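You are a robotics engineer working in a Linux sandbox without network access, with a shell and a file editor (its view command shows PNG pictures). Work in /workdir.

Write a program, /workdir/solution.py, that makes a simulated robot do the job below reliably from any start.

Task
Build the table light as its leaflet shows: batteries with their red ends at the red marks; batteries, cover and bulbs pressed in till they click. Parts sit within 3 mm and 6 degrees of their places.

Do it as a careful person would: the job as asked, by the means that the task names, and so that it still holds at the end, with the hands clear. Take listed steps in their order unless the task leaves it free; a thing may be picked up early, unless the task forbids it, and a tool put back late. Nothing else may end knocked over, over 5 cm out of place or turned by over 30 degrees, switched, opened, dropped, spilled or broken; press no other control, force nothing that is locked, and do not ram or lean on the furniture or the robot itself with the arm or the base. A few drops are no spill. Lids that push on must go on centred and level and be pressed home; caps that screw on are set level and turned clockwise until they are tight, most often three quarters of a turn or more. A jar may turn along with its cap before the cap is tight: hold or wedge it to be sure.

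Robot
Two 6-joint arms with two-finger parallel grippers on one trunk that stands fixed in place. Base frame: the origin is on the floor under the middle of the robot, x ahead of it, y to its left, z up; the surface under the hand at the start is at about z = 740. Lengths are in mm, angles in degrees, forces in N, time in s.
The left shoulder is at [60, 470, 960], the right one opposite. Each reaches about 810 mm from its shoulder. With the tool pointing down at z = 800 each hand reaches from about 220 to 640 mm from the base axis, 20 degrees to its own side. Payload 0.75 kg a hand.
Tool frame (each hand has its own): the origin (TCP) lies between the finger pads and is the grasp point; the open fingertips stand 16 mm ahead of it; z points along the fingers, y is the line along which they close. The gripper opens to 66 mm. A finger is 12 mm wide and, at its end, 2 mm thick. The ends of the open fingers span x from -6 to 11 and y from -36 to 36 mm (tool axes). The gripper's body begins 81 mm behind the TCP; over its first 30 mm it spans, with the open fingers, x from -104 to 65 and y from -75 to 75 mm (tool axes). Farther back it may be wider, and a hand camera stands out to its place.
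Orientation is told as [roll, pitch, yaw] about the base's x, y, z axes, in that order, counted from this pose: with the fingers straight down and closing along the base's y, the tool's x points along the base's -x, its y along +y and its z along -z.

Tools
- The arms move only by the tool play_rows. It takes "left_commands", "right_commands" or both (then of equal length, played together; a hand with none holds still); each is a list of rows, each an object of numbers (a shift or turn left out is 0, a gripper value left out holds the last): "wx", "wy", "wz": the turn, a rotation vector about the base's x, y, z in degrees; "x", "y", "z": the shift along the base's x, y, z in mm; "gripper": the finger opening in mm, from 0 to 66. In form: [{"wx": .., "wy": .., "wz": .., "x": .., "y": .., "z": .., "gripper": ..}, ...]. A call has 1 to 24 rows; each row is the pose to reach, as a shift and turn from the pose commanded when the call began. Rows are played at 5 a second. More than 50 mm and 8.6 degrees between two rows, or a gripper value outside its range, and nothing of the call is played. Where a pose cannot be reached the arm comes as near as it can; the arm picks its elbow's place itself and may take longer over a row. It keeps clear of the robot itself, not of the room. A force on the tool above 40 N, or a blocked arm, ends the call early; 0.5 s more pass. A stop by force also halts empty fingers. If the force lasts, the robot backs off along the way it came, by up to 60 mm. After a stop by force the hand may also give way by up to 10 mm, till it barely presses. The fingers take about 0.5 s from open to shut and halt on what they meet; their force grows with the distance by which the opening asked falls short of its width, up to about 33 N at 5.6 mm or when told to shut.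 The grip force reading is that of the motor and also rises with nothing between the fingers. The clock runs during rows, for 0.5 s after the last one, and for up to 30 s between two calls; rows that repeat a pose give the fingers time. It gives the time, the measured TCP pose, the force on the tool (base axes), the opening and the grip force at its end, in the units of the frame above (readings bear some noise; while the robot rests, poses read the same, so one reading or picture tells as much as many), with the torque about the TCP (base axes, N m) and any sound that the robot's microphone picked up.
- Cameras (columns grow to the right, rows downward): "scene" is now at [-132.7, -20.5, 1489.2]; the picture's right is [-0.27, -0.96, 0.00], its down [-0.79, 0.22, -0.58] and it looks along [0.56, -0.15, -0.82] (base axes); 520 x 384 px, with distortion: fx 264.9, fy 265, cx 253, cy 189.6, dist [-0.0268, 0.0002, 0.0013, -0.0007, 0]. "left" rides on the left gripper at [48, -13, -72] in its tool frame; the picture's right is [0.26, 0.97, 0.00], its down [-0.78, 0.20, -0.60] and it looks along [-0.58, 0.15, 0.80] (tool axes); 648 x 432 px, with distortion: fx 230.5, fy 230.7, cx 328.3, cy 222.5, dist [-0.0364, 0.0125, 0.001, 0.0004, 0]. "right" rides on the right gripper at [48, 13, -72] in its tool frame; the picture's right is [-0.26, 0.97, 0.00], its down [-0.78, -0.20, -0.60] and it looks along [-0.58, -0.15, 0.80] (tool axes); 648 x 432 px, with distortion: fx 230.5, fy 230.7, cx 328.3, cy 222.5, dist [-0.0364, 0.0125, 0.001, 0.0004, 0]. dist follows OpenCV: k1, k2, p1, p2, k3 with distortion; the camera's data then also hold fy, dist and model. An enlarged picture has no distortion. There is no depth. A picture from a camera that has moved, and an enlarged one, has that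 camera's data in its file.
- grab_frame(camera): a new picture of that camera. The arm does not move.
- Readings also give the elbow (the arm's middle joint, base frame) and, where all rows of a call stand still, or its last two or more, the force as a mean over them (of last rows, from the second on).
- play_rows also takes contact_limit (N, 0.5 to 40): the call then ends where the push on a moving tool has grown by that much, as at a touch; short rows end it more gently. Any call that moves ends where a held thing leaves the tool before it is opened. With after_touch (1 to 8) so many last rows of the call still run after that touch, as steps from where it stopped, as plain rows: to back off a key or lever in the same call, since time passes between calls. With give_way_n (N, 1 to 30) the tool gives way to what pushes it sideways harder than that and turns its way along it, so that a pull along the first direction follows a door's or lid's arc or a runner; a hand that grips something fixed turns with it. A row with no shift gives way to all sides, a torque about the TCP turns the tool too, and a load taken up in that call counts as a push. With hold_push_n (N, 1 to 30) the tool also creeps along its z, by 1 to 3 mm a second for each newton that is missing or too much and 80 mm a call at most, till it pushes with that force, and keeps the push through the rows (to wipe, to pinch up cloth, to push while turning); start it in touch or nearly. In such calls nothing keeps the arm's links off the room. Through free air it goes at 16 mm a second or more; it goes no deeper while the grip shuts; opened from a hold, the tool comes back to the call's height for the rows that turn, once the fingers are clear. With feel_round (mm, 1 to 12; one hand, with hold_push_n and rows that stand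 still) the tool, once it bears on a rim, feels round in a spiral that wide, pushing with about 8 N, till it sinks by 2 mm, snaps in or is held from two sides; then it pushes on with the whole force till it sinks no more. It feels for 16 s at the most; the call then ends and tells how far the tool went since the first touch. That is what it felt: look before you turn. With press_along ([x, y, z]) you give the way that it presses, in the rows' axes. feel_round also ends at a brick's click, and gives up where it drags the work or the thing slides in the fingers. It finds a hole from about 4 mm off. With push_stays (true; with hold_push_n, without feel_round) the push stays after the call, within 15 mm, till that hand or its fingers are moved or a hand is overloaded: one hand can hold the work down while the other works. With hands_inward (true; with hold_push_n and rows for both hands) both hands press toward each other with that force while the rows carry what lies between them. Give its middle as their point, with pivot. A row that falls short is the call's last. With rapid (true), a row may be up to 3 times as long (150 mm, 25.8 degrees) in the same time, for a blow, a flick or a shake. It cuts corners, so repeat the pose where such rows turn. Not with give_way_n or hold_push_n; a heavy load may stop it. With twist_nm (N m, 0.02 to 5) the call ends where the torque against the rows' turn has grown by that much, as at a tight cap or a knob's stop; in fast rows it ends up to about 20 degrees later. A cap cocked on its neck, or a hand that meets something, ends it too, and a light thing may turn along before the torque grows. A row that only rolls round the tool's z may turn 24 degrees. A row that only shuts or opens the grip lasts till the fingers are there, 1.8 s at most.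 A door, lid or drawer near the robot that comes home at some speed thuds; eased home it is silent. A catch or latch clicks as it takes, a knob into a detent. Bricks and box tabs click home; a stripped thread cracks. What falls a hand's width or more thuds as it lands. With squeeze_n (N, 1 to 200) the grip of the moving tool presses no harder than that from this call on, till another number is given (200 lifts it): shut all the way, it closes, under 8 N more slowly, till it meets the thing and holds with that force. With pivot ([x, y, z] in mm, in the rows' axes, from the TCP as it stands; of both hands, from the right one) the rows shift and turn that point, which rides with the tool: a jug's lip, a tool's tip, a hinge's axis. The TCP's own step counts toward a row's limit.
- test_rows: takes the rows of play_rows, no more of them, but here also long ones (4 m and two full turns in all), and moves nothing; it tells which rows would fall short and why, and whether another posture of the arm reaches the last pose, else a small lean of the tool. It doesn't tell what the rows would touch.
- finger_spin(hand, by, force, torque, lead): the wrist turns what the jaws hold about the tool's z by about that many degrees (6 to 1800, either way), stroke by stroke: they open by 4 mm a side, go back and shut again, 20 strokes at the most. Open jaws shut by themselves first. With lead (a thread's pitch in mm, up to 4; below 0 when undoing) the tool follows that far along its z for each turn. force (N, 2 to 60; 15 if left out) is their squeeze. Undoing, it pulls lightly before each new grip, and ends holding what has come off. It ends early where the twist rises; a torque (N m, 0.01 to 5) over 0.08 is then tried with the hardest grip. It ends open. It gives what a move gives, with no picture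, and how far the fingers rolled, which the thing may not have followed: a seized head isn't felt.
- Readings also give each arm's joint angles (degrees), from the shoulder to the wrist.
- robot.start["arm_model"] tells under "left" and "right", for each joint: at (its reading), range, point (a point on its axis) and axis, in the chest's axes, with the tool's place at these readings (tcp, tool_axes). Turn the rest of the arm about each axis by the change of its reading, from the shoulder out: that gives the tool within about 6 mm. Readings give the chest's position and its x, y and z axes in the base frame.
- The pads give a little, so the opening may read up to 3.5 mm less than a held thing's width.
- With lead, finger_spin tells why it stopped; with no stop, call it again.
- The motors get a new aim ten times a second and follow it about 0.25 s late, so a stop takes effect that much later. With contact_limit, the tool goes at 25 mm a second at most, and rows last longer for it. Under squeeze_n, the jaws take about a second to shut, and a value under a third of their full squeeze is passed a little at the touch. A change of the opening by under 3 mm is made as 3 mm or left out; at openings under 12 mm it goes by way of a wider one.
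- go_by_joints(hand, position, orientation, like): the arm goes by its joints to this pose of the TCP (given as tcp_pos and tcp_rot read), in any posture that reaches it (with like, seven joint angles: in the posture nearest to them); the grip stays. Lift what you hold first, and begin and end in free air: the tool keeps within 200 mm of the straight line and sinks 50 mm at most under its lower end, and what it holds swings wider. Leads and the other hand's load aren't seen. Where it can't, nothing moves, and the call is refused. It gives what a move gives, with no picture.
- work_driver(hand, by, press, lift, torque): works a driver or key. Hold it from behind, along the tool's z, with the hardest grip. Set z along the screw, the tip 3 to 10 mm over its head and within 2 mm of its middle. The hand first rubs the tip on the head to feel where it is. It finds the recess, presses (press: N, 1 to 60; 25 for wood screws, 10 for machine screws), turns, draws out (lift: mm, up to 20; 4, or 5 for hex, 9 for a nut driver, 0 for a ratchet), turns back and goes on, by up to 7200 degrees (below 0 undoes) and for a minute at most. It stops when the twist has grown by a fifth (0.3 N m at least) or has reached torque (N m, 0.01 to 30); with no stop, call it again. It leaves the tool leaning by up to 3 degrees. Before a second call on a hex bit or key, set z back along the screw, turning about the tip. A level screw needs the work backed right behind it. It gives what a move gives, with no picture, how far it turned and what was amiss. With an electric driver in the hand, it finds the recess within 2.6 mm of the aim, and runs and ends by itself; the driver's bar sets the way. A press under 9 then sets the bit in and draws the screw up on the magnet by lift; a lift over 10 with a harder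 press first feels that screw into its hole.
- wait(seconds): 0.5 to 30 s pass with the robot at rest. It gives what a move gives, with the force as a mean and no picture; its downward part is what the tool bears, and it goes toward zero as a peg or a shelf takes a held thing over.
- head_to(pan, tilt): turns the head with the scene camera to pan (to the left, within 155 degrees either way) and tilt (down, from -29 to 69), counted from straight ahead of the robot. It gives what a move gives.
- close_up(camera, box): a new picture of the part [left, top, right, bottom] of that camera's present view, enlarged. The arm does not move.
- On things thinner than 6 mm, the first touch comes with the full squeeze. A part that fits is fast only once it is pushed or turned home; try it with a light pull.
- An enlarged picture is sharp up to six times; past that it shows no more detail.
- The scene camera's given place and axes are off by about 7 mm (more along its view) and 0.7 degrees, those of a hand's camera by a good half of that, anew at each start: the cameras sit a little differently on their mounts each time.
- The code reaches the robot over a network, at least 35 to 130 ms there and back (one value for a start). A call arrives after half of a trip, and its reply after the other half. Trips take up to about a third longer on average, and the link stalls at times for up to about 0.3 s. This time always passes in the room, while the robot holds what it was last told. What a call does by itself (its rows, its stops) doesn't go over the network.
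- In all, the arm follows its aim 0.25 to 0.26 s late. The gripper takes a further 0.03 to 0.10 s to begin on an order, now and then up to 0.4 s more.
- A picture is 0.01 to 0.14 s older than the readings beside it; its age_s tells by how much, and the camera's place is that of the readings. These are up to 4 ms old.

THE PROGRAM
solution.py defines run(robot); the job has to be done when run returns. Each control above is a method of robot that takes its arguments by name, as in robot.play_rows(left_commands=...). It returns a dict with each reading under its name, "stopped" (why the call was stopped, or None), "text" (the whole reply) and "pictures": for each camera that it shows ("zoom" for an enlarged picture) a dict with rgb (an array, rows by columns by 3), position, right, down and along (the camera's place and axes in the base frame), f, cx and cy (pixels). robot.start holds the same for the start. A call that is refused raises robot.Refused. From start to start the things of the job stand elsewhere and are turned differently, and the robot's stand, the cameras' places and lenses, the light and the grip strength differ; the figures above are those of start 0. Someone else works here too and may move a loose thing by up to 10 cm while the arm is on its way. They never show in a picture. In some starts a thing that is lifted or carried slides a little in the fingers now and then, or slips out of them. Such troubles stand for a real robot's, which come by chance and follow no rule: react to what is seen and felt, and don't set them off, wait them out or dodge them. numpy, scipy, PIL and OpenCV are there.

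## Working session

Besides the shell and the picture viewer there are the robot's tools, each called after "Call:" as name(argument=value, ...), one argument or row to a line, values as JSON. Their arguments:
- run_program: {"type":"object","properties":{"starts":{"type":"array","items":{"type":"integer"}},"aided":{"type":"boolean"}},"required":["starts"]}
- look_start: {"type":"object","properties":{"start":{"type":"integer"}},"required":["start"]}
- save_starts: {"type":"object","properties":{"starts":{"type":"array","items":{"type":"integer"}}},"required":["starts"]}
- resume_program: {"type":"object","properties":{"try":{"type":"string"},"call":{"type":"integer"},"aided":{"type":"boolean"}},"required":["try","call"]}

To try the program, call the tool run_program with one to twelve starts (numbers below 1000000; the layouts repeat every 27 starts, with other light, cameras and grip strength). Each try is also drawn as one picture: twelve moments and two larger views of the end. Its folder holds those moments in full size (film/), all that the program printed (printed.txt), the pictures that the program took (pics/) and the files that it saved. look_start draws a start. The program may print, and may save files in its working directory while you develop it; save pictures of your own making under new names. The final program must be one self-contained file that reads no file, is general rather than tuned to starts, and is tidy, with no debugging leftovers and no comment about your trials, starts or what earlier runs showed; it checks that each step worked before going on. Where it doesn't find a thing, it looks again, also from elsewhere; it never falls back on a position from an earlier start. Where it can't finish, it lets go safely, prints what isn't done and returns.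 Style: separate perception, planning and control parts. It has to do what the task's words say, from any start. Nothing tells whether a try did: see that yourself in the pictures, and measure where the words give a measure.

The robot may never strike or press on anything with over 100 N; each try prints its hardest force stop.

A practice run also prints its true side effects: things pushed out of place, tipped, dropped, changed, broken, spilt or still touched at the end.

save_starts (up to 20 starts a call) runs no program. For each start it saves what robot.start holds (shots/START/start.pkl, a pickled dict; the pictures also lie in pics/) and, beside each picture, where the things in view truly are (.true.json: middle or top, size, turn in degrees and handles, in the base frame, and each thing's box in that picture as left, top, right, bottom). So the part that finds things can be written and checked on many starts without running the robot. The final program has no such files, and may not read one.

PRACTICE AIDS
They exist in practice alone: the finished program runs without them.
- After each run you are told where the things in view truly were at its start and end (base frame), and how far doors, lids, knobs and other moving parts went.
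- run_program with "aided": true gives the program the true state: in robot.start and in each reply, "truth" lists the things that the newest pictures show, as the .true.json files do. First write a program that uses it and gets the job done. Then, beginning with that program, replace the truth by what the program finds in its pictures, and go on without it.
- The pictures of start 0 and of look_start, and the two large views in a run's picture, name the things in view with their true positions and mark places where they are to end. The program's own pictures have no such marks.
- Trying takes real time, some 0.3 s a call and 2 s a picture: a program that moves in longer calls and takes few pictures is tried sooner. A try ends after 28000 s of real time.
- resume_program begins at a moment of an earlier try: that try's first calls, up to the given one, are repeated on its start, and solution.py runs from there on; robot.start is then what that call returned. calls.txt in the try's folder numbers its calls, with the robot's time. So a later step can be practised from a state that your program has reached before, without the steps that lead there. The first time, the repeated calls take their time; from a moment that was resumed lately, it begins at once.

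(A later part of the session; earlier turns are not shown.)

```bash
cd /workdir && cat src/n_scout.py src/o_build.py
```

```text
# ======================================================================================
# Control, part 2: looking round the bench
# ======================================================================================

ROOF = block("roof", (150, 760), (-700, 700), (700, 882))
# Where a hand looks at its side of the bench: (x from the middle of the mat, distance, lean).
SIDE_STOPS = [(0, 330, 20), (110, 290, 30), (-130, 290, 30), (0, 300, 35)]
BASE_STOPS = [(260, 45), (230, 55)]
HEAD_POSES = [(0, 52), (-7, 47), (7, 57)]


class Crew:
    """Both arms and the cameras. One arm works at a time, while the other is parked."""

    def __init__(self, robot):
        self.calibration = Calibration()
        self.eyes = Eyes(robot, self.calibration)
        self.arms = [Arm(robot, hand, self.calibration) for hand in SIDE]

    def travel(self, arm, goal, things, opening=None):
        self.park(things, but=arm)
        way, room = route(arm, goal, things, max(arm.width, opening or 0), arm.load)
        note('travel', goal=goal.round(), room=room, n=len(way)) if room < 3 else None  #D
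        arm.follow(way, opening, speed=90 if arm.load is None else 44, rest=1)
        note('~travel', hand=arm.hand, q=arm.q, goal=goal, lag=arm.aim - arm.q, slack=arm.slack)  #D

    def park(self, things, but=None):
        for arm in self.arms:
            if arm is not but and np.abs(arm.q - PARKED).max() > 10:
                arm.follow(route(arm, PARKED, things, arm.width, arm.load)[0], speed=90)


class Scout:
    """Finds out what is where."""

    def __init__(self, crew):
        self.crew, self.calibration, self.eyes = crew, crew.calibration, crew.eyes
        self.bench, self.marks, self.views = None, [], []
        self.fingers_seen = dict.fromkeys(SIDE, 0.6)

    def survey(self):
        """Maps the bench, calibrates the arms on it and reads the leaflet; gives the leaflet's steps."""
        for arm in self.crew.arms:
            arm.reset_to(PARKED)
        steps = None
        for pan, tilt in HEAD_POSES:
            self.eyes.aim_head(pan, tilt)
            if self.bench is None:
                self._map_bench()
            if self.bench is not None:
                steps = self._read_leaflet()
            if steps:
                break
        else:
            raise Trouble("the base, the mats or the leaflet cannot be made out")
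        self.bench.seats = [seat for step in steps for seat in step]
        self._tour(self.crew.arms, calibrating=True)
        self.marks.remove(self.bench.base)
        self._search()
        return steps

    def _map_bench(self):
        view = self.eyes.overview()
        found = [find_base(view, BASE)]
        if found[0][0] is None:
            return
        y, aside = found[0][0].T[1, 3], np.arange(190, 350, 60)
        found += [find_mat(view, "tray", TRAY, y + aside), find_mat(view, "mat", MAT, y - aside)]
        wide = self.eyes.from_head([(x, y, z) for x, z in ((590, TABLE_Z), (900, 1020)) for y in (-420, 400)])
        leaflet = find_leaflet(wide)[0]
        note('wide', wide, [leaflet] if leaflet else [])  #D
        if leaflet is None or any(thing is None for thing, _ in found):
            return
        for thing, fit in found:
            self.calibration.add_landmark(thing.name, thing.T)
            self.calibration.sight(view, thing.name, fit)
        self.calibration.solve()
        self.marks, self.views = [thing for thing, _ in found], [view]
        self.bench = Bench(*self.marks, leaflet)
        self.leaflet_seen = (wide, inv(wide.T) @ leaflet.T)

    def _read_leaflet(self):
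        wide, seen = self.leaflet_seen
        leaflet = self.bench.leaflet
        leaflet.T = self.calibration.camera(wide.source) @ seen
        view = self.eyes.from_head(apply(leaflet.T, [(0, y, z) for y in (-215, 215) for z in (-5, 300)]))
        leaflet.T = track(leaflet, [view], (), spread(4, 4, 4, 0.5, 0.5, 1)).T
        self.leaflet_seen = (view, inv(view.T) @ leaflet.T)
        reading = read_leaflet(view, leaflet)
        note('leaflet', view, [leaflet], reading=reading)  #D
        return reading and building_steps(*reading)

    def _side_of(self, arm):
        """The mat on an arm's side, and spots all over the ground where parts of that side may be."""
        mat, ys = (self.bench.tray, (-240, 201)) if arm.hand == "left" else (self.bench.mat, (-160, 201))
        return mat, apply(mat.T, [(x, y, 10) for x in range(-200, 201, 40) for y in range(*ys, 40)])

    def _cover(self, views, spots):
        """How well the views show each spot; each steep view adds 1."""
        return sum((view.shows(spots) * np.clip((unit(view.eye - spots)[:, 2] - 0.6) / 0.3, 0, 1)
                    for view in views if view.source[0] != "scene"), np.zeros(len(spots)))

    def _tour(self, arms, calibrating=False):
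        for arm in arms:
            mat = self._side_of(arm)[0]
            for k, (x, distance, lean) in enumerate(SIDE_STOPS):
                self.look_at(arm, apply(mat.T, (x, 0, 15)), distance, lean, mat, calibrating)
                if calibrating and self.fingers_seen[arm.hand] < 0.92:
                    self._sight_fingers(arm)
                if calibrating and k % 2 == 0:
                    self.look_at(arm, self.bench.base.centre, *BASE_STOPS[k // 2], self.bench.base, True)

    def _sight_fingers(self, arm):
        ends = [(x, y, z) for x in (-15, 18) for y in (-52, 52) for z in (-14, 20)]
        view = self.eyes.from_hand(arm, apply(arm.tool, ends))
        fit = find_fingers(view, arm.said_mount)
        note('fingers', view, share=fit.share, n=fit.count, off=twist_between(np.eye(4), fit.T))  #D
        if fit.share > self.fingers_seen[arm.hand]:
            self.fingers_seen[arm.hand] = fit.share
            self.calibration.sight_fingers(arm.hand, arm.said_mount, fit)

    def look_at(self, arm, target, distance, lean, mark=None, calibrating=False):
        """Takes a view of the target from above; None if the arm finds no place for that."""
        bench, calibration = self.bench, self.calibration
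        things = [ROOF, TRUNK, Thing("leaflet", LEAFLET, bench.leaflet.T, berth=25.0)]
        q = np.vstack([viewpoints(arm, target, distance * k, -UP, lean) for k in (1, 1.25)])
        q = q[arm_gaps(arm, q, FULL_OPENING, things).min(axis=1) > 0] if len(q) else q
        if not len(q):
            return None
        spots = apply(mark.T, mark.corners) if mark is bench.base else self._side_of(arm)[1]
        spots = spots if mark else target + 50 * directions(20) * [1, 1, 0.3]
        eyes = (arm.tool_at(q) @ arm.mount)[:, None, :3, 3]
        cover = in_sight(arm, q, spots, FULL_OPENING) * np.clip((unit(eyes - spots)[..., 2] - 0.6) / 0.3, 0, 1)
        score = (3 if mark is bench.base else 20) * (cover * 0.3 ** self._cover(self.views, spots)).mean(axis=1)
        score -= np.abs(q - arm.q).max(axis=1) / 100
        if calibrating:
            score += [calibration.gain((arm.hand, each, forward(arm.hand, each) @ arm.said_mount), target, mark.name)
                      for each in q]
        self.crew.travel(arm, q[score.argmax()], things, FULL_OPENING)
        view = self.eyes.from_hand(arm, np.vstack([target, spots[in_sight(arm, arm.q[None], spots, FULL_OPENING)[0]]]), 0.55)
        sighted = [self._sight(view, thing) for thing in sorted(self.marks, key=lambda thing: thing is not mark)]
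        note('tour', view, self.marks, hand=arm.hand, q=arm.q.round(), ok=sighted)  #D
        if any(sighted) or not calibrating:
            self.views.append(view)
        return view

    def _sight(self, view, mark):
        """Betters the calibration by a landmark, if the view shows enough of it."""
        calibration = self.calibration
        if len(visible_edges(view, mark.shape, mark.T)) < 50 or view.scale(mark.centre) < 0.7:
            return False
        doubt = 2 * calibration.doubt(view.source, mark.centre, mark.name)
        fit = align(mark, [view], (), doubt + spread(3, 3, 3, 1, 1, 1), 2, track(mark, [view], (), doubt).T)
        if fit.share < 0.6 or fit.count < 50:
            return False
        calibration.sight(view, mark.name, fit)
        calibration.solve()
        for thing in self.marks:
            thing.T = calibration.landmark(thing.name)
        for each in (view, *self.views):
            each.T = calibration.camera(each.source)
        leaflet_view, seen = self.leaflet_seen
        self.bench.leaflet.T = calibration.camera(leaflet_view.source) @ seen
        return True

    def _search(self, rounds=3):
        """Finds the loose parts in the views, and looks again where some are missing or doubtful."""
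        bench, checked = self.bench, []
        for more in range(rounds, -1, -1):
            bench.parts = [part for part in bench.parts if part not in bench.loose or part.credit > SURE]
            search = Search(bench, self.views)
            if "cover" in bench.missing():
                search.find_cover()
            if not bench.clutter and self.views[0].source[0] == "scene":
                search.find_clutter()
            for name in sorted(set(bench.missing()) & set(KINDS), key=lambda name: -KINDS[name].stencils[0].shape.radius):
                search.find(KINDS[name], bench.missing()[name])
            for part in bench.loose:
                bench.settle(part)
            doubtful = [part.centre for part in bench.loose if part.credit <= SURE
                        and all(np.linalg.norm(part.centre - point) > 25 for point in checked)]
            note('search', missing=bench.missing(), doubtful=[(p.name, p.centre.round(), round(p.credit, 2)) for p in bench.loose if p.credit <= SURE])  #D
            if not more or not (doubtful or bench.missing()):
                break
            for point in doubtful[:3]:
                checked.append(point)
                self._look_closer(point)
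            for arm in self._arms_for(bench.missing()):
                spots = self._side_of(arm)[1]
                for _ in range(2):
                    nearby = np.linalg.norm(spots[:, None] - spots, axis=2) < 70
                    self._look_closer(spots[(nearby @ 0.2 ** self._cover(self.views, spots)).argmax()])

    def _arms_for(self, names):
        hands = {"right" if name == "cover" or "shade" in name else "left" for name in names}
        return [arm for arm in self.crew.arms if arm.hand in hands]

    def _look_closer(self, point):
        for arm in sorted(self.crew.arms, key=lambda arm: np.linalg.norm(SHOULDER[arm.hand] - point)):
            if self.look_at(arm, point, 230, 45) is not None:
                return

    def seek(self, lost):
        """Seeks a part that is not where it was: round there first, then all over the bench."""
        self.bench.parts, self.views = [part for part in self.bench.parts if part is not lost], []
        self._look_closer(lost.centre)
        if self.views:
            self._search(rounds=0)
        if lost.name in self.bench.missing() or any(part.credit <= SURE for part in self.bench.loose):
            self.take_stock()

    def take_stock(self):
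        """Forgets the loose parts, and finds them and the base afresh."""
        bench = self.bench
        self.crew.park(bench.obstacles())
        self.eyes.aim_head(*HEAD_POSES[0])
        self.views = [self.eyes.overview()]
        bench.parts = [part for part in bench.parts if part not in bench.loose]
        self.find_base(self.views[0])
        self._tour(self._arms_for(bench.missing()))
        self._search()

    def find_base(self, overview=None):
        """Finds the base again, near where it was or else anywhere on the bench."""
        bench, base = self.bench, self.bench.base
        riders = [part for part in bench.parts if part not in bench.loose]
        for pan, tilt in HEAD_POSES:
            if overview is None:
                self.crew.park(bench.obstacles())
                self.eyes.aim_head(pan, tilt)
                overview = self.eyes.overview()
            fit = track(base, [overview], riders, spread(6, 6, 1, 0.3, 0.3, 4))
            if fit.share < 0.7:
                fit = max(fit, find_base(overview, base.shape)[1] or fit, key=lambda fit: fit.share)
            note('base', overview, [Thing('base', base.shape, fit.T)], share=fit.share, place=flat_place(fit.T))  #D
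            if fit.share > 0.5:
                return bench.move_base(flat_pose(*overview.at_height(overview.project(fit.T[:3, 3]), TABLE_Z)[:2],
                                                 flat_place(fit.T)[2]))
            overview = None
        raise Trouble("the base cannot be found")


# ======================================================================================
# Control, part 3: picking parts up and putting them in place
# ======================================================================================

PADS = np.array([PAD_X, 0.0, 10.0])
PICK_WEIGHTS = np.array([1.1, 1.1, 1.1, 0.4, 0.4, 0.4])
SEATING_PUSHES = (3.0, 9.0)
CLICK_PUSHES = (8.0, 15.0, 22.0, 29.0, 35.0)
# Where a part is aimed in each attempt, in mm along the camera's sight and across it.
AIMS = [(0, 0), (0, 0), (1.3, 0), (-1.3, 0), (0, 1.3), (0, -1.3)]


class Lost(Trouble):
    """A thing is not where it should be."""

    def __init__(self, thing, why):
        super().__init__(f"{thing.name}: {why}")
        self.thing = thing


def centred(hold, planned):
    """A part's pose in the tool frame once the pads have drawn it to their middle and squared it."""
    error = twist_between(planned, hold, PADS)
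    return twist_pose(error * [1, 0, 1, 0.3, 1, 0.3], PADS) @ planned


class Carry:
    """One part in one hand, from its pick to its release."""

    def __init__(self, crew, planner, move):
        self.crew, self.planner, self.bench, self.move = crew, planner, planner.bench, move
        self.part, self.arm, self.hold = move.part, move.arm, None

    def inspect(self):
        """Measures the part from close by and suits the move to that; gives by how much higher than
        on the map the hand sees it."""
        for _ in range(3):
            move, part = self.move, self.part
            self.arm = arm = move.arm
            self.crew.travel(arm, self.planner.look_posture(move), self.bench.obstacles(), FULL_OPENING)
            view = self.crew.eyes.from_hand(arm, part.centre + (part.reach + 14) * directions(30))
            T0 = part.T  #D
            if not gauge_loose(part, view, self.bench):
                raise Lost(part, "not found where it was")
            over = self.bench.settle(part, view.eye)
            self.move = self.planner.revised(move) or move
            note('inspect', d=twist_between(T0, part.T, part.centre), over=over, grip=(rotvec(TOOL_DOWN @ self.move.grip.T[:3, :3]).round(), self.move.grip.width, self.move.opening, round(self.move.cost, 1)))  #D
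            if self.move is move:
                raise Trouble(f"{part.name}: out of reach where it is")
            if self.move.arm is arm and np.linalg.norm(twist_between(move.tool, self.move.tool)[3:]) < 28:
                break
        self.arm = self.move.arm
        return over

    def pick(self):
        over = self.inspect()
        arm, part, grip = self.arm, self.part, self.move.grip
        tool, up = shifted(self.move.tool, over * UP), way_in(self.move.tool)
        self.crew.travel(arm, arm.posture_for(shifted(tool, HOVER * up)), self.bench.obstacles(), self.move.opening)
        for height, step in ((18, 14), (0, 6)):
            arm.glide(shifted(tool, height * up), step)
            left = arm.nudge(shifted(tool, height * up), PADS, PICK_WEIGHTS, tries=4)
        sag, miss = arm.sag, twist_between(tool, arm.tool)
        self.hold = centred(inv(arm.tool) @ shifted(part.T, over * UP), inv(grip.T))
        arm.set_opening(0, squeeze_n=grip.squeeze)
        note('grip', left=left, miss=miss, width=arm.width, f=arm.force, ff=arm.reply[arm.hand + '_finger_force'])  #D
        if grip.width - 5 < arm.width < grip.width + 3:
            arm.load = apply(self.hold, part.corners)
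        else:
            arm.set_opening(self.move.opening)
        arm.glide(shifted(arm.tool, HOVER * up), 9, sag)
        if arm.load is None:
            raise Trouble(f"{part.name}: the grip missed")
        self.look()

    def look(self, spot=None):
        """Measures how the part sits in the hand; with a spot, gives its pose as its guide shows it."""
        arm, part, bench = self.arm, self.part, self.bench
        part.T = arm.tool @ self.hold
        if arm.width < self.move.grip.width - 6:
            raise Lost(part, "it slipped out of the fingers")
        points, guide = part.centre + (part.reach + 6) * directions(30), spot and spot.guide
        if guide:
            points = np.vstack([points, spot.T[:3, 3] + 32 * directions(20)])
        view = self.crew.eyes.from_hand(arm, points, 0.55 if guide in (bench.base, bench.tray) else 0.3)
        fit = gauge_held(part, view, arm.tool, bench.sight_blockers(but=part))
        note('held', view, [Thing(part.name, part.shape, fit.T)], share=fit.share, n=fit.count, d=twist_between(self.hold, inv(arm.tool) @ fit.T, PADS), w=arm.width)  #D
        if fit.share > 0.45:
            self.hold = inv(arm.tool) @ fit.T
        part.T, arm.load = arm.tool @ self.hold, apply(self.hold, part.corners)
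        if guide:
            seen = gauge_guide(guide, view, bench.sight_blockers(but=guide))
            note('guide', view, [Thing(guide.name, guide.shape, seen.T), part], bench.sight_blockers(but=guide), share=seen.share, n=seen.count, d=twist_between(guide.T, seen.T, spot.T[:3, 3]))  #D
            if seen.share < 0.45 or seen.count < 20:
                raise Lost(guide, "not found where it was")
            return like(part.shape, seen.T @ spot.local, part.T)

    def put(self, spot):
        arm, part, grip = self.arm, self.part, self.move.grip
        held = [Grip(inv(self.hold), grip.width, grip.squeeze, 0.0)]
        reach = next((reach for reach in (self.planner.puts(arm, part, spot, held, leeway) for leeway in (0, 2, 4))
                      if np.isfinite(reach.costs[0])), None)
        if reach is None:
            raise Trouble(f"{part.name}: it sits so in the fingers that it cannot be put in place")
        things = self.bench.obstacles(but=part)
        self.crew.travel(arm, arm.posture_for(shifted(reach.tools[0], spot.hover * UP)), things)
        if spot.guide:
            self.insert(spot)
        else:
            self.lay_down(spot)

    def line_up(self, target, height, tries=6):
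        """Brings the part to so many mm over the target."""
        arm, part = self.arm, self.part
        tool = shifted(target, height * UP) @ inv(self.hold)
        upright = abs(target[2, 2]) > 0.9 and isinstance(part.shape, Turned)
        lead = apply(self.hold, np.zeros(3) if upright else part.middle)
        turn = 0.7 if upright else max(0.8, part.reach / 35)
        if np.linalg.norm(apply(tool, lead) - apply(arm.tool, lead)) > 6:
            arm.glide(tool)
        return arm.nudge(tool, lead, np.array([2.2, 2.2, 0.7, turn, turn, 0.1 if upright else turn]), tries)

    def height_over(self, target):
        return apply(self.arm.tool @ self.hold, self.part.middle)[2] - apply(target, self.part.middle)[2]

    def insert(self, spot):
        arm, part = self.arm, self.part
        target = self.look(spot)
        for along, across in AIMS:
            self.line_up(target, spot.clear + 3.5, tries=3)
            target = self.look(spot)
            sight = unit((target[:3, 3] - apply(arm.tool, arm.mount[:3, 3])) * [1, 1, 0])
            target = shifted(target, along * sight + across * np.cross(UP, sight))
            left = self.line_up(target, spot.clear + 3.5)
            if spot.clear > spot.entry + 8:
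                left = self.line_up(target, spot.entry + 3)
            sag = arm.sag
            note('lined', left=left, miss=twist_between(target, arm.tool @ self.hold), f=arm.force, lag=arm.aim - arm.q)  #D
            clicked = self.press_in(spot, target)
            arm.relax(sag)
            target = self.look(spot)
            high = self.height_over(target)
            note('seated', off=twist_between(target, part.T), high=high, f=arm.force, clicked=clicked)  #D
            if clicked or high < 2:
                break
            arm.glide(shifted(arm.tool, (spot.clear + 3.5 - high) * UP), 6, sag)
        else:
            raise Trouble(f"{part.name}: it does not go in")
        self.let_go(sag, spot.hover)
        part.T = like(part.shape, spot.T, part.T)
        if spot.seat:
            self.bench.seat(part, spot.seat)

    def press_in(self, spot, target):
        """Lowers the part into its guide and, if it enters, presses it home. Tells whether it clicked."""
        arm, heard = self.arm, self.arm.clicks
        clicks, lead = spot.seat is not None and spot.seat.clicks, apply(self.hold, self.part.middle)
        for height in (max(spot.entry - 6, 0), 0):
            arm.glide(shifted(arm.tool, (height - self.height_over(target)) * UP), 3)
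            note('down', to=height, miss=twist_between(target, arm.tool @ self.hold), f=arm.force, click=arm.clicks - heard)  #D
            if self.height_over(target) > spot.entry - 2:
                return False
        touch = arm.aim
        for newtons in CLICK_PUSHES if clicks else SEATING_PUSHES:
            if arm.clicks > heard:
                break
            arm.press(touch, lead, newtons)
            note('press', N=newtons, miss=twist_between(target, arm.tool @ self.hold), f=arm.force, click=arm.clicks - heard, w=arm.width)  #D
            if not clicks and self.height_over(target) < 0.5:
                break
        return arm.clicks > heard

    def lay_down(self, spot):
        arm, part = self.arm, self.part
        self.look()
        target = like(part.shape, spot.T, part.T)
        self.line_up(target, 6, tries=2)
        sag = arm.sag
        arm.glide(shifted(target, -1.5 * UP) @ inv(self.hold), 3)
        arm.relax(sag)
        part.T = arm.tool @ self.hold
        self.bench.settle(part)
        self.let_go(sag, spot.hover)

    def let_go(self, sag, height):
        arm = self.arm
        arm.set_opening(self.move.grip.width + 2 * RELEASE_GAP, squeeze_n=FULL_SQUEEZE)
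        arm.load = None
        arm.glide(shifted(arm.tool, height * way_in(arm.tool)), 8, sag)
        note('released', self.crew.eyes.from_hand(arm, self.part.centre + 45 * directions(30)), [self.part])  #D


class Builder:
    """Works through the leaflet's steps."""

    def __init__(self, robot):
        self.crew = Crew(robot)
        self.scout = Scout(self.crew)
        self.steps = self.planner = None

    def prepare(self):
        self.steps = self.scout.survey()
        self.planner = Planner(self.crew.arms, self.scout.bench)

    def place_base(self):
        """Draws the base to where the arms can work on it."""
        crew, bench = self.crew, self.scout.bench
        for _ in range(3):
            plan = self.planner.best_drag(least_gain=4.0)
            if plan is None:
                break
            arm, grip, path = plan
            tool, things = path[0] @ grip.T, bench.obstacles()
            crew.travel(arm, arm.posture_for(shifted(tool, HOVER * UP)), things, FULL_OPENING)
            view = crew.eyes.from_hand(arm, apply(bench.base.T, bench.base.corners), 0.55)
            seen = gauge_guide(bench.base, view, bench.parts)
            note('dragfrom', view, [Thing('base', BASE, seen.T)], share=seen.share, d=twist_between(bench.base.T, seen.T), to=flat_place(path[-1]))  #D
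            if seen.share < 0.6:
                self.scout.find_base()
                continue
            tool = seen.T @ grip.T
            arm.glide(shifted(tool, 15 * UP), opening=grip.width + 10)
            arm.nudge(shifted(tool, 15 * UP), PADS, PICK_WEIGHTS)
            arm.glide(tool, 6)
            arm.set_opening(0, squeeze_n=grip.squeeze)
            note('grip', width=arm.width)  #D
            if abs(arm.width - grip.width) < 4:
                arm.follow(list(arm.posture_for(path[1::2] @ grip.T)) + [arm.posture_for(path[-1] @ grip.T)], speed=18)
                arm.relax((LAG_UP + LAG_DOWN) / 2)
                bench.move_base(arm.tool @ inv(grip.T))
            arm.set_opening(grip.width + 10)
            arm.glide(shifted(arm.tool, HOVER * UP))
            self.scout.find_base()

    def build(self):
        for step in self.steps:
            for _ in range(4 * len(step) + 4):
                seats = [seat for seat in step if seat.part is None]
                if not seats:
                    break
                checkpoint(self)  #D
                try:
                    self.work_on(seats)
                except Lost as lost:
                    print(lost)
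                    if any(arm.load is not None for arm in self.crew.arms): raise  #D
                    self.scout.seek(lost.thing)

    def work_on(self, seats):
        planner = self.planner
        move = planner.next_move(seats) or planner.next_move(seats, leeway=2.5)
        if move is None:
            parts = [part for part in planner.bench.loose if any(part.shape is seat.shape for seat in seats)]
            move = next(filter(None, map(planner.clearing_move, planner.in_the_way(parts))), None)
        if move is None:
            raise Trouble("no way is found to go on")
        note('MOVE', part=move.part.name, at=move.part.centre.round(), arm=move.arm.hand, cost=move.cost, to=move.spot.T[:3, 3].round(), seat=bool(move.spot.seat))  #D
        carry = Carry(self.crew, planner, move)
        carry.pick()
        carry.put(move.spot)


def run(robot):
    builder = Builder(robot)
    builder.prepare()
    checkpoint(builder)  #D
    builder.place_base()
    builder.build()
    builder.crew.park(builder.scout.bench.obstacles())
```

```bash
cd /workdir && cat src/a_geom.py src/c_things.py src/d_arm.py src/i_gauge.py src/i_world.py
```

```text
import numpy as np
import cv2
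from scipy.linalg import block_diag
from scipy.optimize import linear_sum_assignment
from scipy.spatial import ConvexHull, cKDTree
from scipy.spatial.transform import Rotation

UP = np.array([0.0, 0.0, 1.0])


def unit(v):
    v = np.asarray(v, float)
    return v / np.maximum(np.linalg.norm(v, axis=-1, keepdims=True), 1e-12)


def rot(vec):
    """Rotation matrix of a rotation vector in degrees."""
    return cv2.Rodrigues(np.radians(np.asarray(vec, float)))[0]


def rotvec(R):
    return np.degrees(Rotation.from_matrix(R).as_rotvec())


def pose(R=np.eye(3), p=(0, 0, 0)):
    R, p = np.asarray(R, float), np.asarray(p, float)
    T = np.zeros(np.broadcast_shapes(R.shape[:-2], p.shape[:-1]) + (4, 4))
    T[..., :3, :3], T[..., :3, 3], T[..., 3, 3] = R, p, 1
    return T


def inv(T):
    back = np.swapaxes(T[..., :3, :3], -1, -2)
    return pose(back, -(back @ T[..., :3, 3:])[..., 0])


def apply(T, points):
    """Points (n x 3, or one) moved by a pose, or by each of many poses."""
    points = np.asarray(points, float)
    shift = T[..., :3, 3] if points.ndim == 1 else T[..., None, :3, 3]
    return points @ np.swapaxes(T[..., :3, :3], -1, -2) + shift


def shifted(T, by):
    return pose(T[..., :3, :3], T[..., :3, 3] + by)


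def twist_pose(twist, centre):
    """The rigid motion that shifts by twist[:3] (mm) and turns by twist[3:] (deg) about centre."""
    R = rot(twist[3:])
    return pose(R, centre + twist[:3] - R @ centre)


def twist_between(A, B, centre=None):
    """The twist about centre (else A's origin) that takes pose A to pose B."""
    centre = A[:3, 3] if centre is None else centre
    motion = B @ inv(A)
    return np.r_[apply(motion, centre) - centre, rotvec(motion[:3, :3])]


def angle_between(a, b):
    return np.degrees(np.arccos(np.clip((unit(a) * unit(b)).sum(axis=-1), -1, 1)))


def turn_between(a, b):
    """The least turn, as a rotation vector, that takes direction a to direction b."""
    return unit(np.cross(a, b) + (1e-9, 2e-9, 0)) * angle_between(a, b)


# ======================================================================================
# The kit, as measured on the things themselves (mm, each in its own frame)
# ======================================================================================

TABLE_Z = 740.0
MAT_TOP = 8.0
MAT_TINT = (-0.9, -0.1, 1.0)
WOOD_TINT = (0.9, 0.1, -1.0)

BOARD_TOP = 30.0
HOLES = [np.array([50.0 * i, 28.0, BOARD_TOP]) for i in range(-2, 3)]
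HOLDER_Y = -27.0
BAYS = [np.array([x, HOLDER_Y, 39.4]) for x in (-28.45, 28.45)]
BATTERY_WITH_NUB = 50.2
RED_MARKS = [np.array([x, HOLDER_Y, 42.0]) for x in (-1.5, 55.4)]
PEG = 18.0
PIN = 8.0
KIT_STEMS = (60.0, 60.0, 80.0, 80.0, 100.0)
DISH_BELOW_TOP = 15.0
RACK_HOLES = [np.array([x, y, 27.0]) for x, y in
              ((-115, -72), (-115, 0), (-115, 72), (-50, -36), (-50, 36))]
SMALL_RACK_HOLES = [np.array([30.0, 44.0 * i, 17.0]) for i in range(-2, 3)]


def base_shape(covered):
    boxes = [((-125, 125), (-55, 55), (0, BOARD_TOP), ANY, 6, False)]
    marks = [circle_edges(hole, 9.2, BRASS, 24) for hole in HOLES]
    marks += [circle_edges(hole - 0.1 * UP, 6.3, DARK, 24) for hole in HOLES]
    if covered:
        bounds = COVER.bounds[0] + [[0], [HOLDER_Y], [BOARD_TOP]]
        return Blocks(boxes + [(*bounds, DARK, 2.5, True)], marks)
    across = (HOLDER_Y - 10.65, HOLDER_Y + 10.65)
    cheeks = [(xs, across, (32.4, 38.9)) for xs in ((-56, -41.8), (-15.3, 15.3), (41.8, 56))]
    walls = [(xs, across, (32.4, 41.5)) for xs in ((-56.85, -53.9), (-3, 3), (53.9, 56.85))]
    boxes += [((-60, 60), (HOLDER_Y - 11, HOLDER_Y + 11), (BOARD_TOP, 32.4), DARK, 2.5, True)]
    boxes += [(*bounds, DARK, 2.5, False) for bounds in cheeks + walls]
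    marks += [outline_edges((x - 1.5, x + 1.5), (y - 7.1, y + 7.1), z, TINT["red"], 2)
              for x, y, z in RED_MARKS]
    return Blocks(boxes, marks)


def tray_shape():
    """The mat that carries the two racks and the battery cradles."""
    boxes = [((-170, 170), (-125, 125), (0, MAT_TOP), MAT_TINT, 8, False),
             ((-140, -25), (-105, 105), (MAT_TOP, 27), WOOD_TINT, 6, True),
             ((15, 45), (-105, 105), (MAT_TOP, 17), WOOD_TINT, 6, True)]
    marks = [circle_edges(hole, 6.6, DARK, 16) for hole in RACK_HOLES]
    marks += [circle_edges(hole, 3.6, DARK, 14) for hole in SMALL_RACK_HOLES]
    cradles = [((88, 112), (y - 2.5, y + 2.5), (MAT_TOP, 19)) for y in (-66, -34, 34, 66)]
    return Blocks(boxes, marks, cradles)


def stem_shape(length):
    top = length
    return Turned([([(0, 4.3), (1.8, 5.8), (PEG, 5.8)], BRASS),
                   ([(PEG, 7.4), (top - 18, 7.4)], BRASS),
                   ([(top - 18, 19.5), (top - 15, 19.5)], ANY),
                   ([(top - 15, 15.4), (top - 10.8, 15.4), (top - 7.9, 12.95)], DARK),
                   ([(top - 7.9, 7.0), (top, 7.0)], DARK)],
                  [(top - 0.1, 3.7, DARK, (1, 0))], step=1.8)


def shade_shape(colour):
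    return Turned([([(0, 18.75), (40, 18.75)], TINT[colour])], [(39.9, 15.9, DARK, (1, 0))], step=2.2)


COVER = Blocks([((-63.5, 63.5), (-14.5, 14.5), (0, 21.2), DARK, 2.0, True)])
BASE = base_shape(covered=False)
COVERED_BASE = base_shape(covered=True)
TRAY = tray_shape()
MAT = Blocks([((-170, 170), (-125, 125), (0, MAT_TOP), MAT_TINT, 8, False)])
LEAFLET = Blocks([((0, 3), (-210, 210), (0, 297), MAT_TINT, 10, True)])
LEAFLET_LEAN = pose(rot((0, 30, 0)))
STEMS = {length: stem_shape(length) for length in sorted(set(KIT_STEMS))}
SHADES = {colour: shade_shape(colour) for colour in TINT}
BULB = Turned([([(0, 1.8), (1.4, 3.0), (PIN, 3.0)], ANY),
               ([(PIN, 6.2), (17, 6.2)], DARK),
               ([(17, 5.7), (21, 7.2), (27, 7.4), (33, 5.4), (37.5, 2.6), (38.8, 0.8)], ANY)],
              step=1.0)
BATTERY = Turned([([(0, 7.0), (35.55, 7.0)], TINT["blue"]), ([(35.55, 7.0), (48.75, 7.0)], TINT["red"])],
                 [(35.55, 7.0, (0.8, 0.0, -0.8), (0, -1))], step=1.2)


# ======================================================================================
# The arms and grippers: geometry (six joint angles q, in degrees)
# ======================================================================================

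SIDE = {"left": -1.0, "right": 1.0}
SHOULDER = {hand: np.array([60.0, -470.0 * side, 960.0]) for hand, side in SIDE.items()}
UPPER_ARM = np.array([59.55, 0.0, 300.0])
FOREARM = 300.0
WRIST_TO_TCP = 199.7
TOOL_DOWN = np.diag([-1.0, 1.0, -1.0])
FINGERTIP = 16.0
FULL_OPENING = 66.0

# The wrist is kept bent one way, so that no path crosses its singularity.
JOINT_LOW = np.array([-120.0, -95.0, 22.0, -168.0, 14.0, -168.0])
JOINT_HIGH = np.array([120.0, 70.5, 165.0, 168.0, 120.0, 168.0])
PARKED = np.array([-50.0, -25.0, 110.0, 0.0, 95.0, 0.0])
READY = np.array([20.0, -15.0, 88.0, 0.0, 95.0, 0.0])


def about(axis, angles):
    """Rotation matrices about x, y or z (0, 1, 2) for an array of angles."""
    angles = np.radians(np.asarray(angles, float))
    i, j = (axis + 1) % 3, (axis + 2) % 3
    R = np.zeros(angles.shape + (3, 3))
    R[..., axis, axis] = 1
    R[..., i, i] = R[..., j, j] = np.cos(angles)
    R[..., j, i] = np.sin(angles)
    R[..., i, j] = -R[..., j, i]
    return R


def links(hand, q):
    """The elbow, the wrist, the six joint axes and the tool's pose."""
    side, q = SIDE[hand], np.moveaxis(np.asarray(q, float), -1, 0)
    waist = about(2, side * q[0])
    elbow = SHOULDER[hand] + waist @ about(1, q[1]) @ UPPER_ARM
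    forearm = waist @ about(1, q[1] + q[2]) @ about(2, side * q[3])
    wrist = elbow + FOREARM * forearm[..., 2]
    tool = forearm @ about(1, q[4]) @ about(2, side * q[5])
    axes = [side * waist[..., 2], waist[..., 1], waist[..., 1],
            side * forearm[..., 2], forearm[..., 1], side * tool[..., 2]]
    return elbow, wrist, axes, pose(tool, wrist + WRIST_TO_TCP * tool[..., 2])


def forward(hand, q):
    return links(hand, q)[3]


def jacobian(hand, q, point):
    """The twist (mm, degrees) of a point that rides on the tool, for a degree of each joint."""
    elbow, wrist, axes, _ = links(hand, q)
    pivots = np.array([SHOULDER[hand], SHOULDER[hand], elbow, wrist, wrist, wrist])
    return np.c_[np.radians(np.cross(axes, point - pivots)), axes].T


def inverse(hand, T):
    """The joint angles for tool poses; a pose beyond reach gives a straight elbow."""
    side, R = SIDE[hand], T[..., :3, :3]
    x, y, z = np.moveaxis(T[..., :3, 3] - WRIST_TO_TCP * R[..., 2] - SHOULDER[hand], -1, 0)
    upper, crank = np.linalg.norm(UPPER_ARM), np.arctan2(UPPER_ARM[0], UPPER_ARM[2])
    span = np.sqrt(x * x + y * y + z * z)
    bend = np.arccos(np.clip((span ** 2 - upper ** 2 - FOREARM ** 2) / (2 * upper * FOREARM), -1, 1))
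    lift = np.arctan2(FOREARM * np.sin(bend), upper + FOREARM * np.cos(bend))
    waist, shoulder, elbow = np.degrees(
        [np.arctan2(y, x), np.arctan2(np.hypot(x, y), z) - lift - crank, bend + crank])
    M = np.swapaxes(about(2, waist) @ about(1, shoulder + elbow), -1, -2) @ R
    roll, pitch, spin = np.degrees([np.arctan2(M[..., 1, 2], M[..., 0, 2]),
                                    np.arccos(np.clip(M[..., 2, 2], -1, 1)),
                                    np.arctan2(M[..., 2, 1], -M[..., 2, 0])])
    return np.stack([side * waist, shoulder, elbow, side * roll, pitch, side * spin], axis=-1)


def joint_room(q):
    """How many degrees the posture is from its nearest limit; below 0 it cannot be taken."""
    return np.minimum(q - JOINT_LOW, JOINT_HIGH - q).min(axis=-1)


def sharpened(hand, q, T):
    """The joint angles near q that give the tool pose T, which is read more finely than they."""
    near = forward(hand, q)
    J = jacobian(hand, q, near[:3, 3])
    return q + np.linalg.solve(J.T @ J + 0.3 * np.eye(6), J.T @ twist_between(near, T))


def read_posture(reply, hand):
    R = Rotation.from_euler("xyz", reply[hand + "_tcp_rot"], degrees=True).as_matrix() @ TOOL_DOWN
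    q = np.delete(np.array(reply[hand + "_joint angles"], float), 2)
    return sharpened(hand, q, pose(R, reply[hand + "_tcp_pos"]))


# A finger's cross sections: z, half its width about PAD_X, and its inner and outer face beyond
# the opening.
PAD_X = 3.5
FINGER = [(16, 5.0, 0.0, 2.3), (4, 9.2, 0.0, 7.6), (-30, 21.5, 3.7, 23.5), (-48, 28.5, 5.2, 28.5),
          (-71, 20.5, 7.0, 28.5)]
HAND_BOXES = [((-25, 18), (-76, 76), (-98, -71)), ((-44, 26), (-22, 22), (-215, -97)),
              ((-120, -42), (-24, 24), (-142, -96)), ((15, 64), (-36, 36), (-100, -68))]


def finger_solid(sections, swell=0.0):
    """The finger on the +y side of a shut gripper, between some of its cross sections."""
    return Solid([(PAD_X + x * (half + swell), y, z + swell) for z, half, inner, outer in sections
                  for x in (-1, 1) for y in (inner - swell, outer + swell)])


FINGER_SKIN = np.vstack([finger_solid(FINGER[:2]).skin(3.5), finger_solid(FINGER[1:]).skin(10)])
HAND_CORNERS = np.vstack([Solid.box(*box).corners for box in HAND_BOXES])
HAND_SKIN = np.vstack([Solid.box(*box).skin(16) for box in HAND_BOXES])


def jaws_shape():
    """The outline of the open fingers' ends, as the hand's camera sees it."""
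    outer = [(14.6, 15.15, -14), (10.47, 6.8, 6), (8.41, 2.56, 16)]
    inner = [(8.41, 0, 16), (-1.31, 0, 16), (-4.89, 0.98, 6), (-11.97, 2.94, -14)]
    marks = []
    for side in (-1, 1):
        for line, outward in ((outer, (1, side, 0.3)), (inner, (-0.5, -side, 0.5))):
            line = (np.array(line) + [0, FULL_OPENING / 2, 0]) * [1, side, 1]
            marks += [line_edges(a, b, unit(outward), DARK, 0.8) for a, b in zip(line, line[1:])]
    return Blocks([], marks, [((3, 4), (0, 1), (8, 9))])


JAWS = jaws_shape()


def gripper_skin(opening):
    """Points all over a gripper, in its tool frame, at one opening or at each of many."""
    finger = FINGER_SKIN + np.multiply.outer(opening, [[0, 0.5, 0]])
    hand = np.broadcast_to(HAND_SKIN, np.shape(opening) + HAND_SKIN.shape)
    return np.concatenate([finger, finger * [1, -1, 1], hand], axis=-2)


def finger_blinds(mount, opening):
    """The fingers, a little swollen, as bodies in the frame of the hand's camera."""
    finger = finger_solid(FINGER, swell=1.2).corners + [0, opening / 2, 0]
    return [Solid(apply(inv(mount), finger * [1, side, 1])) for side in (-1, 1)]


# ======================================================================================
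# Perception, part 6: measuring a known thing from close by
# ======================================================================================

GRIP_PLAY = spread(2.5, 0.5, 2.5, 3, 9, 2)  # how a part may sit between the pads, in the tool's axes


def likeness_of(part, view, bench):
    """How well a part's colours show in the view where it is believed to be; 1 is usual."""
    if part.name not in KINDS:
        return 1.0
    kind = KINDS[part.name]
    stencil = next(stencil for stencil in kind.stencils if stencil.shape is part.shape)
    painting = Painting(view, *bench.swatches(), (bench.tray, bench.base, bench.leaflet))
    for other in bench.parts:
        if other is not part and view.depth(other.centre) < view.depth(part.centre):
            painting.blank(other)
    return stencil.likeness([painting], part.T[None, :3, 3], part.T[None, :3, 2])[0] / kind.usual


def gauge_loose(part, view, bench):
    """Sets a loose part's pose by a close view, and tells whether it is there."""
    others = bench.sight_blockers(but=part)
    fit = track(part, [view], others, spread(4, 4, 2, 6, 6, 6))
    part.T = fit.T
    if part.name in KINDS:
        fit = refit(part, [view], others, spread(2, 2, 1.5, 5, 5, 5))
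        part.T = fit.T
    likeness = likeness_of(part, view, bench)
    note('loose', view, [part], others, share=fit.share, n=fit.count, like=likeness)  #D
    return fit.count > 15 and fit.share > 0.45 and likeness * fit.share > 0.3


def gauge_held(part, view, tool, others, play=GRIP_PLAY):
    """The fit of a part that is believed to sit between the pads of the tool."""
    pads = apply(tool, (PAD_X, 0, 10))
    J = lever(pads, part.centre) @ block_diag(tool[:3, :3], tool[:3, :3])
    doubt, best = J @ play @ J.T, None
    for swing in (0, -14, 14, -30, 30):
        start = twist_pose(np.r_[0, 0, 0, swing * tool[:3, 1]], pads) @ part.T
        for reach in (3.0, 7.0):
            fit = align(part, [view], others, doubt, reach, start)
            best = fit if best is None or fit.share > best.share + 0.03 else best
            if best.share > 0.78:
                return best
    return best


def gauge_guide(guide, view, others):
    """The fit of the thing that a part is to go on or into."""
    sway = 1.5 if guide.name == "stem" else 0.6
    fit = track(guide, [view], others, spread(4, 4, 2.5, sway, sway, 2))
    return align(guide, [view], others, spread(5, 5, 3, sway, sway, 2), 1.5, fit.T)


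def like(shape, T, near):
    """Of the poses in which a part looks as it does at T, the one closest to near."""
    if isinstance(shape, Turned):
        return pose(rot(turn_between(near[:3, 2], T[:3, 2])) @ near[:3, :3], T[:3, 3])
    return T if T[:3, 0] @ near[:3, 0] > 0 else T @ pose(about(2, 180.0))


# ======================================================================================
# The bench as it is known
# ======================================================================================

class Seat:
    """A part's place on the base. Coming down, the part meets its guide at entry mm above it and
    may meet other things from clear mm on; it sits on the base, or on the part in another seat."""

    def __init__(self, name, shape, T, entry, clear=None, clicks=False, on=None):
        self.name, self.shape, self.T, self.clicks, self.on = name, shape, T, clicks, on
        self.entry, self.clear, self.part = entry, clear or entry, None


def building_steps(colours, lengths):
    """The leaflet's steps in their order, each a list of seats."""
    batteries = [Seat("battery", BATTERY, on_axis(bay - (BATTERY_WITH_NUB / 2, 0, 0), (1, 0, 0)), 9.0, clicks=True)
                 for bay in BAYS]
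    cover = Seat("cover", COVER, pose(p=(0, HOLDER_Y, BOARD_TOP)), 12.0, clear=17.0, clicks=True)
    stems = [Seat("stem", STEMS[length], pose(p=hole - PEG * UP), PEG) for hole, length in zip(HOLES, lengths)]
    tops = [shifted(stem.T, stem.shape.length * UP) for stem in stems]
    bulbs = [Seat("bulb", BULB, shifted(top, -PIN * UP), PIN, clicks=True, on=stem)
             for top, stem in zip(tops, stems)]
    shades = [Seat(colour + " shade", SHADES[colour], shifted(top, -DISH_BELOW_TOP * UP), 7.0,
                   clear=DISH_BELOW_TOP + BULB.length - PIN, on=stem)
              for colour, top, stem in zip(colours, tops, stems)]
    return [batteries, [cover], stems, bulbs, shades]


class Bench:
    """What is known to be where."""

    def __init__(self, base, tray, mat, leaflet):
        self.base, self.tray, self.mat, self.leaflet = base, tray, mat, leaflet
        self.parts, self.clutter, self.seats = [], [], []

    @property
    def loose(self):
        return [part for part in self.parts if all(seat.part is not part for seat in self.seats)]

    def move_base(self, T):
        motion = flat_pose(*flat_place(T)) @ inv(self.base.T)
        for thing in [self.base] + [seat.part for seat in self.seats if seat.part]:
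            thing.T = motion @ thing.T

    def seat(self, part, seat):
        seat.part = part
        if seat.name == "cover":
            self.base.shape = COVERED_BASE
            self.parts = self.loose

    def settle(self, part, eye=None):
        """Sets a part that is seen just over or under what it rests on onto that. Where it was seen
        from an eye, half of the gap is blamed on the range; gives the rest."""
        corners = apply(part.T, part.corners)
        over = (corners[:, 2] - self.floor(corners)).min()
        over = over / 2 if abs(over) < 5 else 0.0
        sight = UP if eye is None else unit(eye - part.centre)
        part.T = shifted(part.T, -over * (UP + sight / max(sight[2], 0.6)))
        return over

    def missing(self):
        """How many parts of each kind are needed and not known."""
        names = [seat.name for seat in self.seats if seat.part is None]
        loose = [part.name for part in self.loose]
        return {name: names.count(name) - loose.count(name) for name in names
                if names.count(name) > loose.count(name)}

    def holds(self, point):
        """Whether a part could have got to that point."""
        return self.mat.centre[1] - 260 < point[1] < self.tray.centre[1] + 320 and on_bench(point)

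    def sight_blockers(self, but=None):
        return [thing for thing in (self.base, self.tray, *self.parts) if thing is not but]

    def obstacles(self, but=None):
        return [TABLE, TRUNK, self.mat, self.leaflet, *self.clutter, *self.sight_blockers(but)]

    def floor(self, points):
        """The height of the table, or of the mat, rack or base on it, at each point."""
        height = np.zeros(points.shape[:-1])
        for thing in (self.mat, self.tray, self.base):
            local = apply(inv(thing.T), points)[..., :2]
            for xs, ys, zs in thing.shape.bounds:
                over = np.all((local > (xs[0], ys[0])) & (local < (xs[1], ys[1])), axis=-1)
                height = np.maximum(height, over * zs[1])
        return TABLE_Z + height

    def swatches(self):
        """Points all over the bench, and the colours that they have when they are bare."""
        lo, hi = self.mat.centre - 170, self.tray.centre + 170
        points = np.array([(x, y, 0.0) for x in np.arange(lo[0], hi[0], 12) for y in np.arange(lo[1], hi[1], 12)])
        points[:, 2] = self.floor(points)
        known = {0: PAINTS["wood"][0], MAT_TOP: PAINTS["mat"][0], BOARD_TOP: PAINTS["walnut"][0]}
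        colours = np.array([known.get(z - TABLE_Z, (1.05, 0.87, 0.62)) for z in points[:, 2]])
        return points, colours
```

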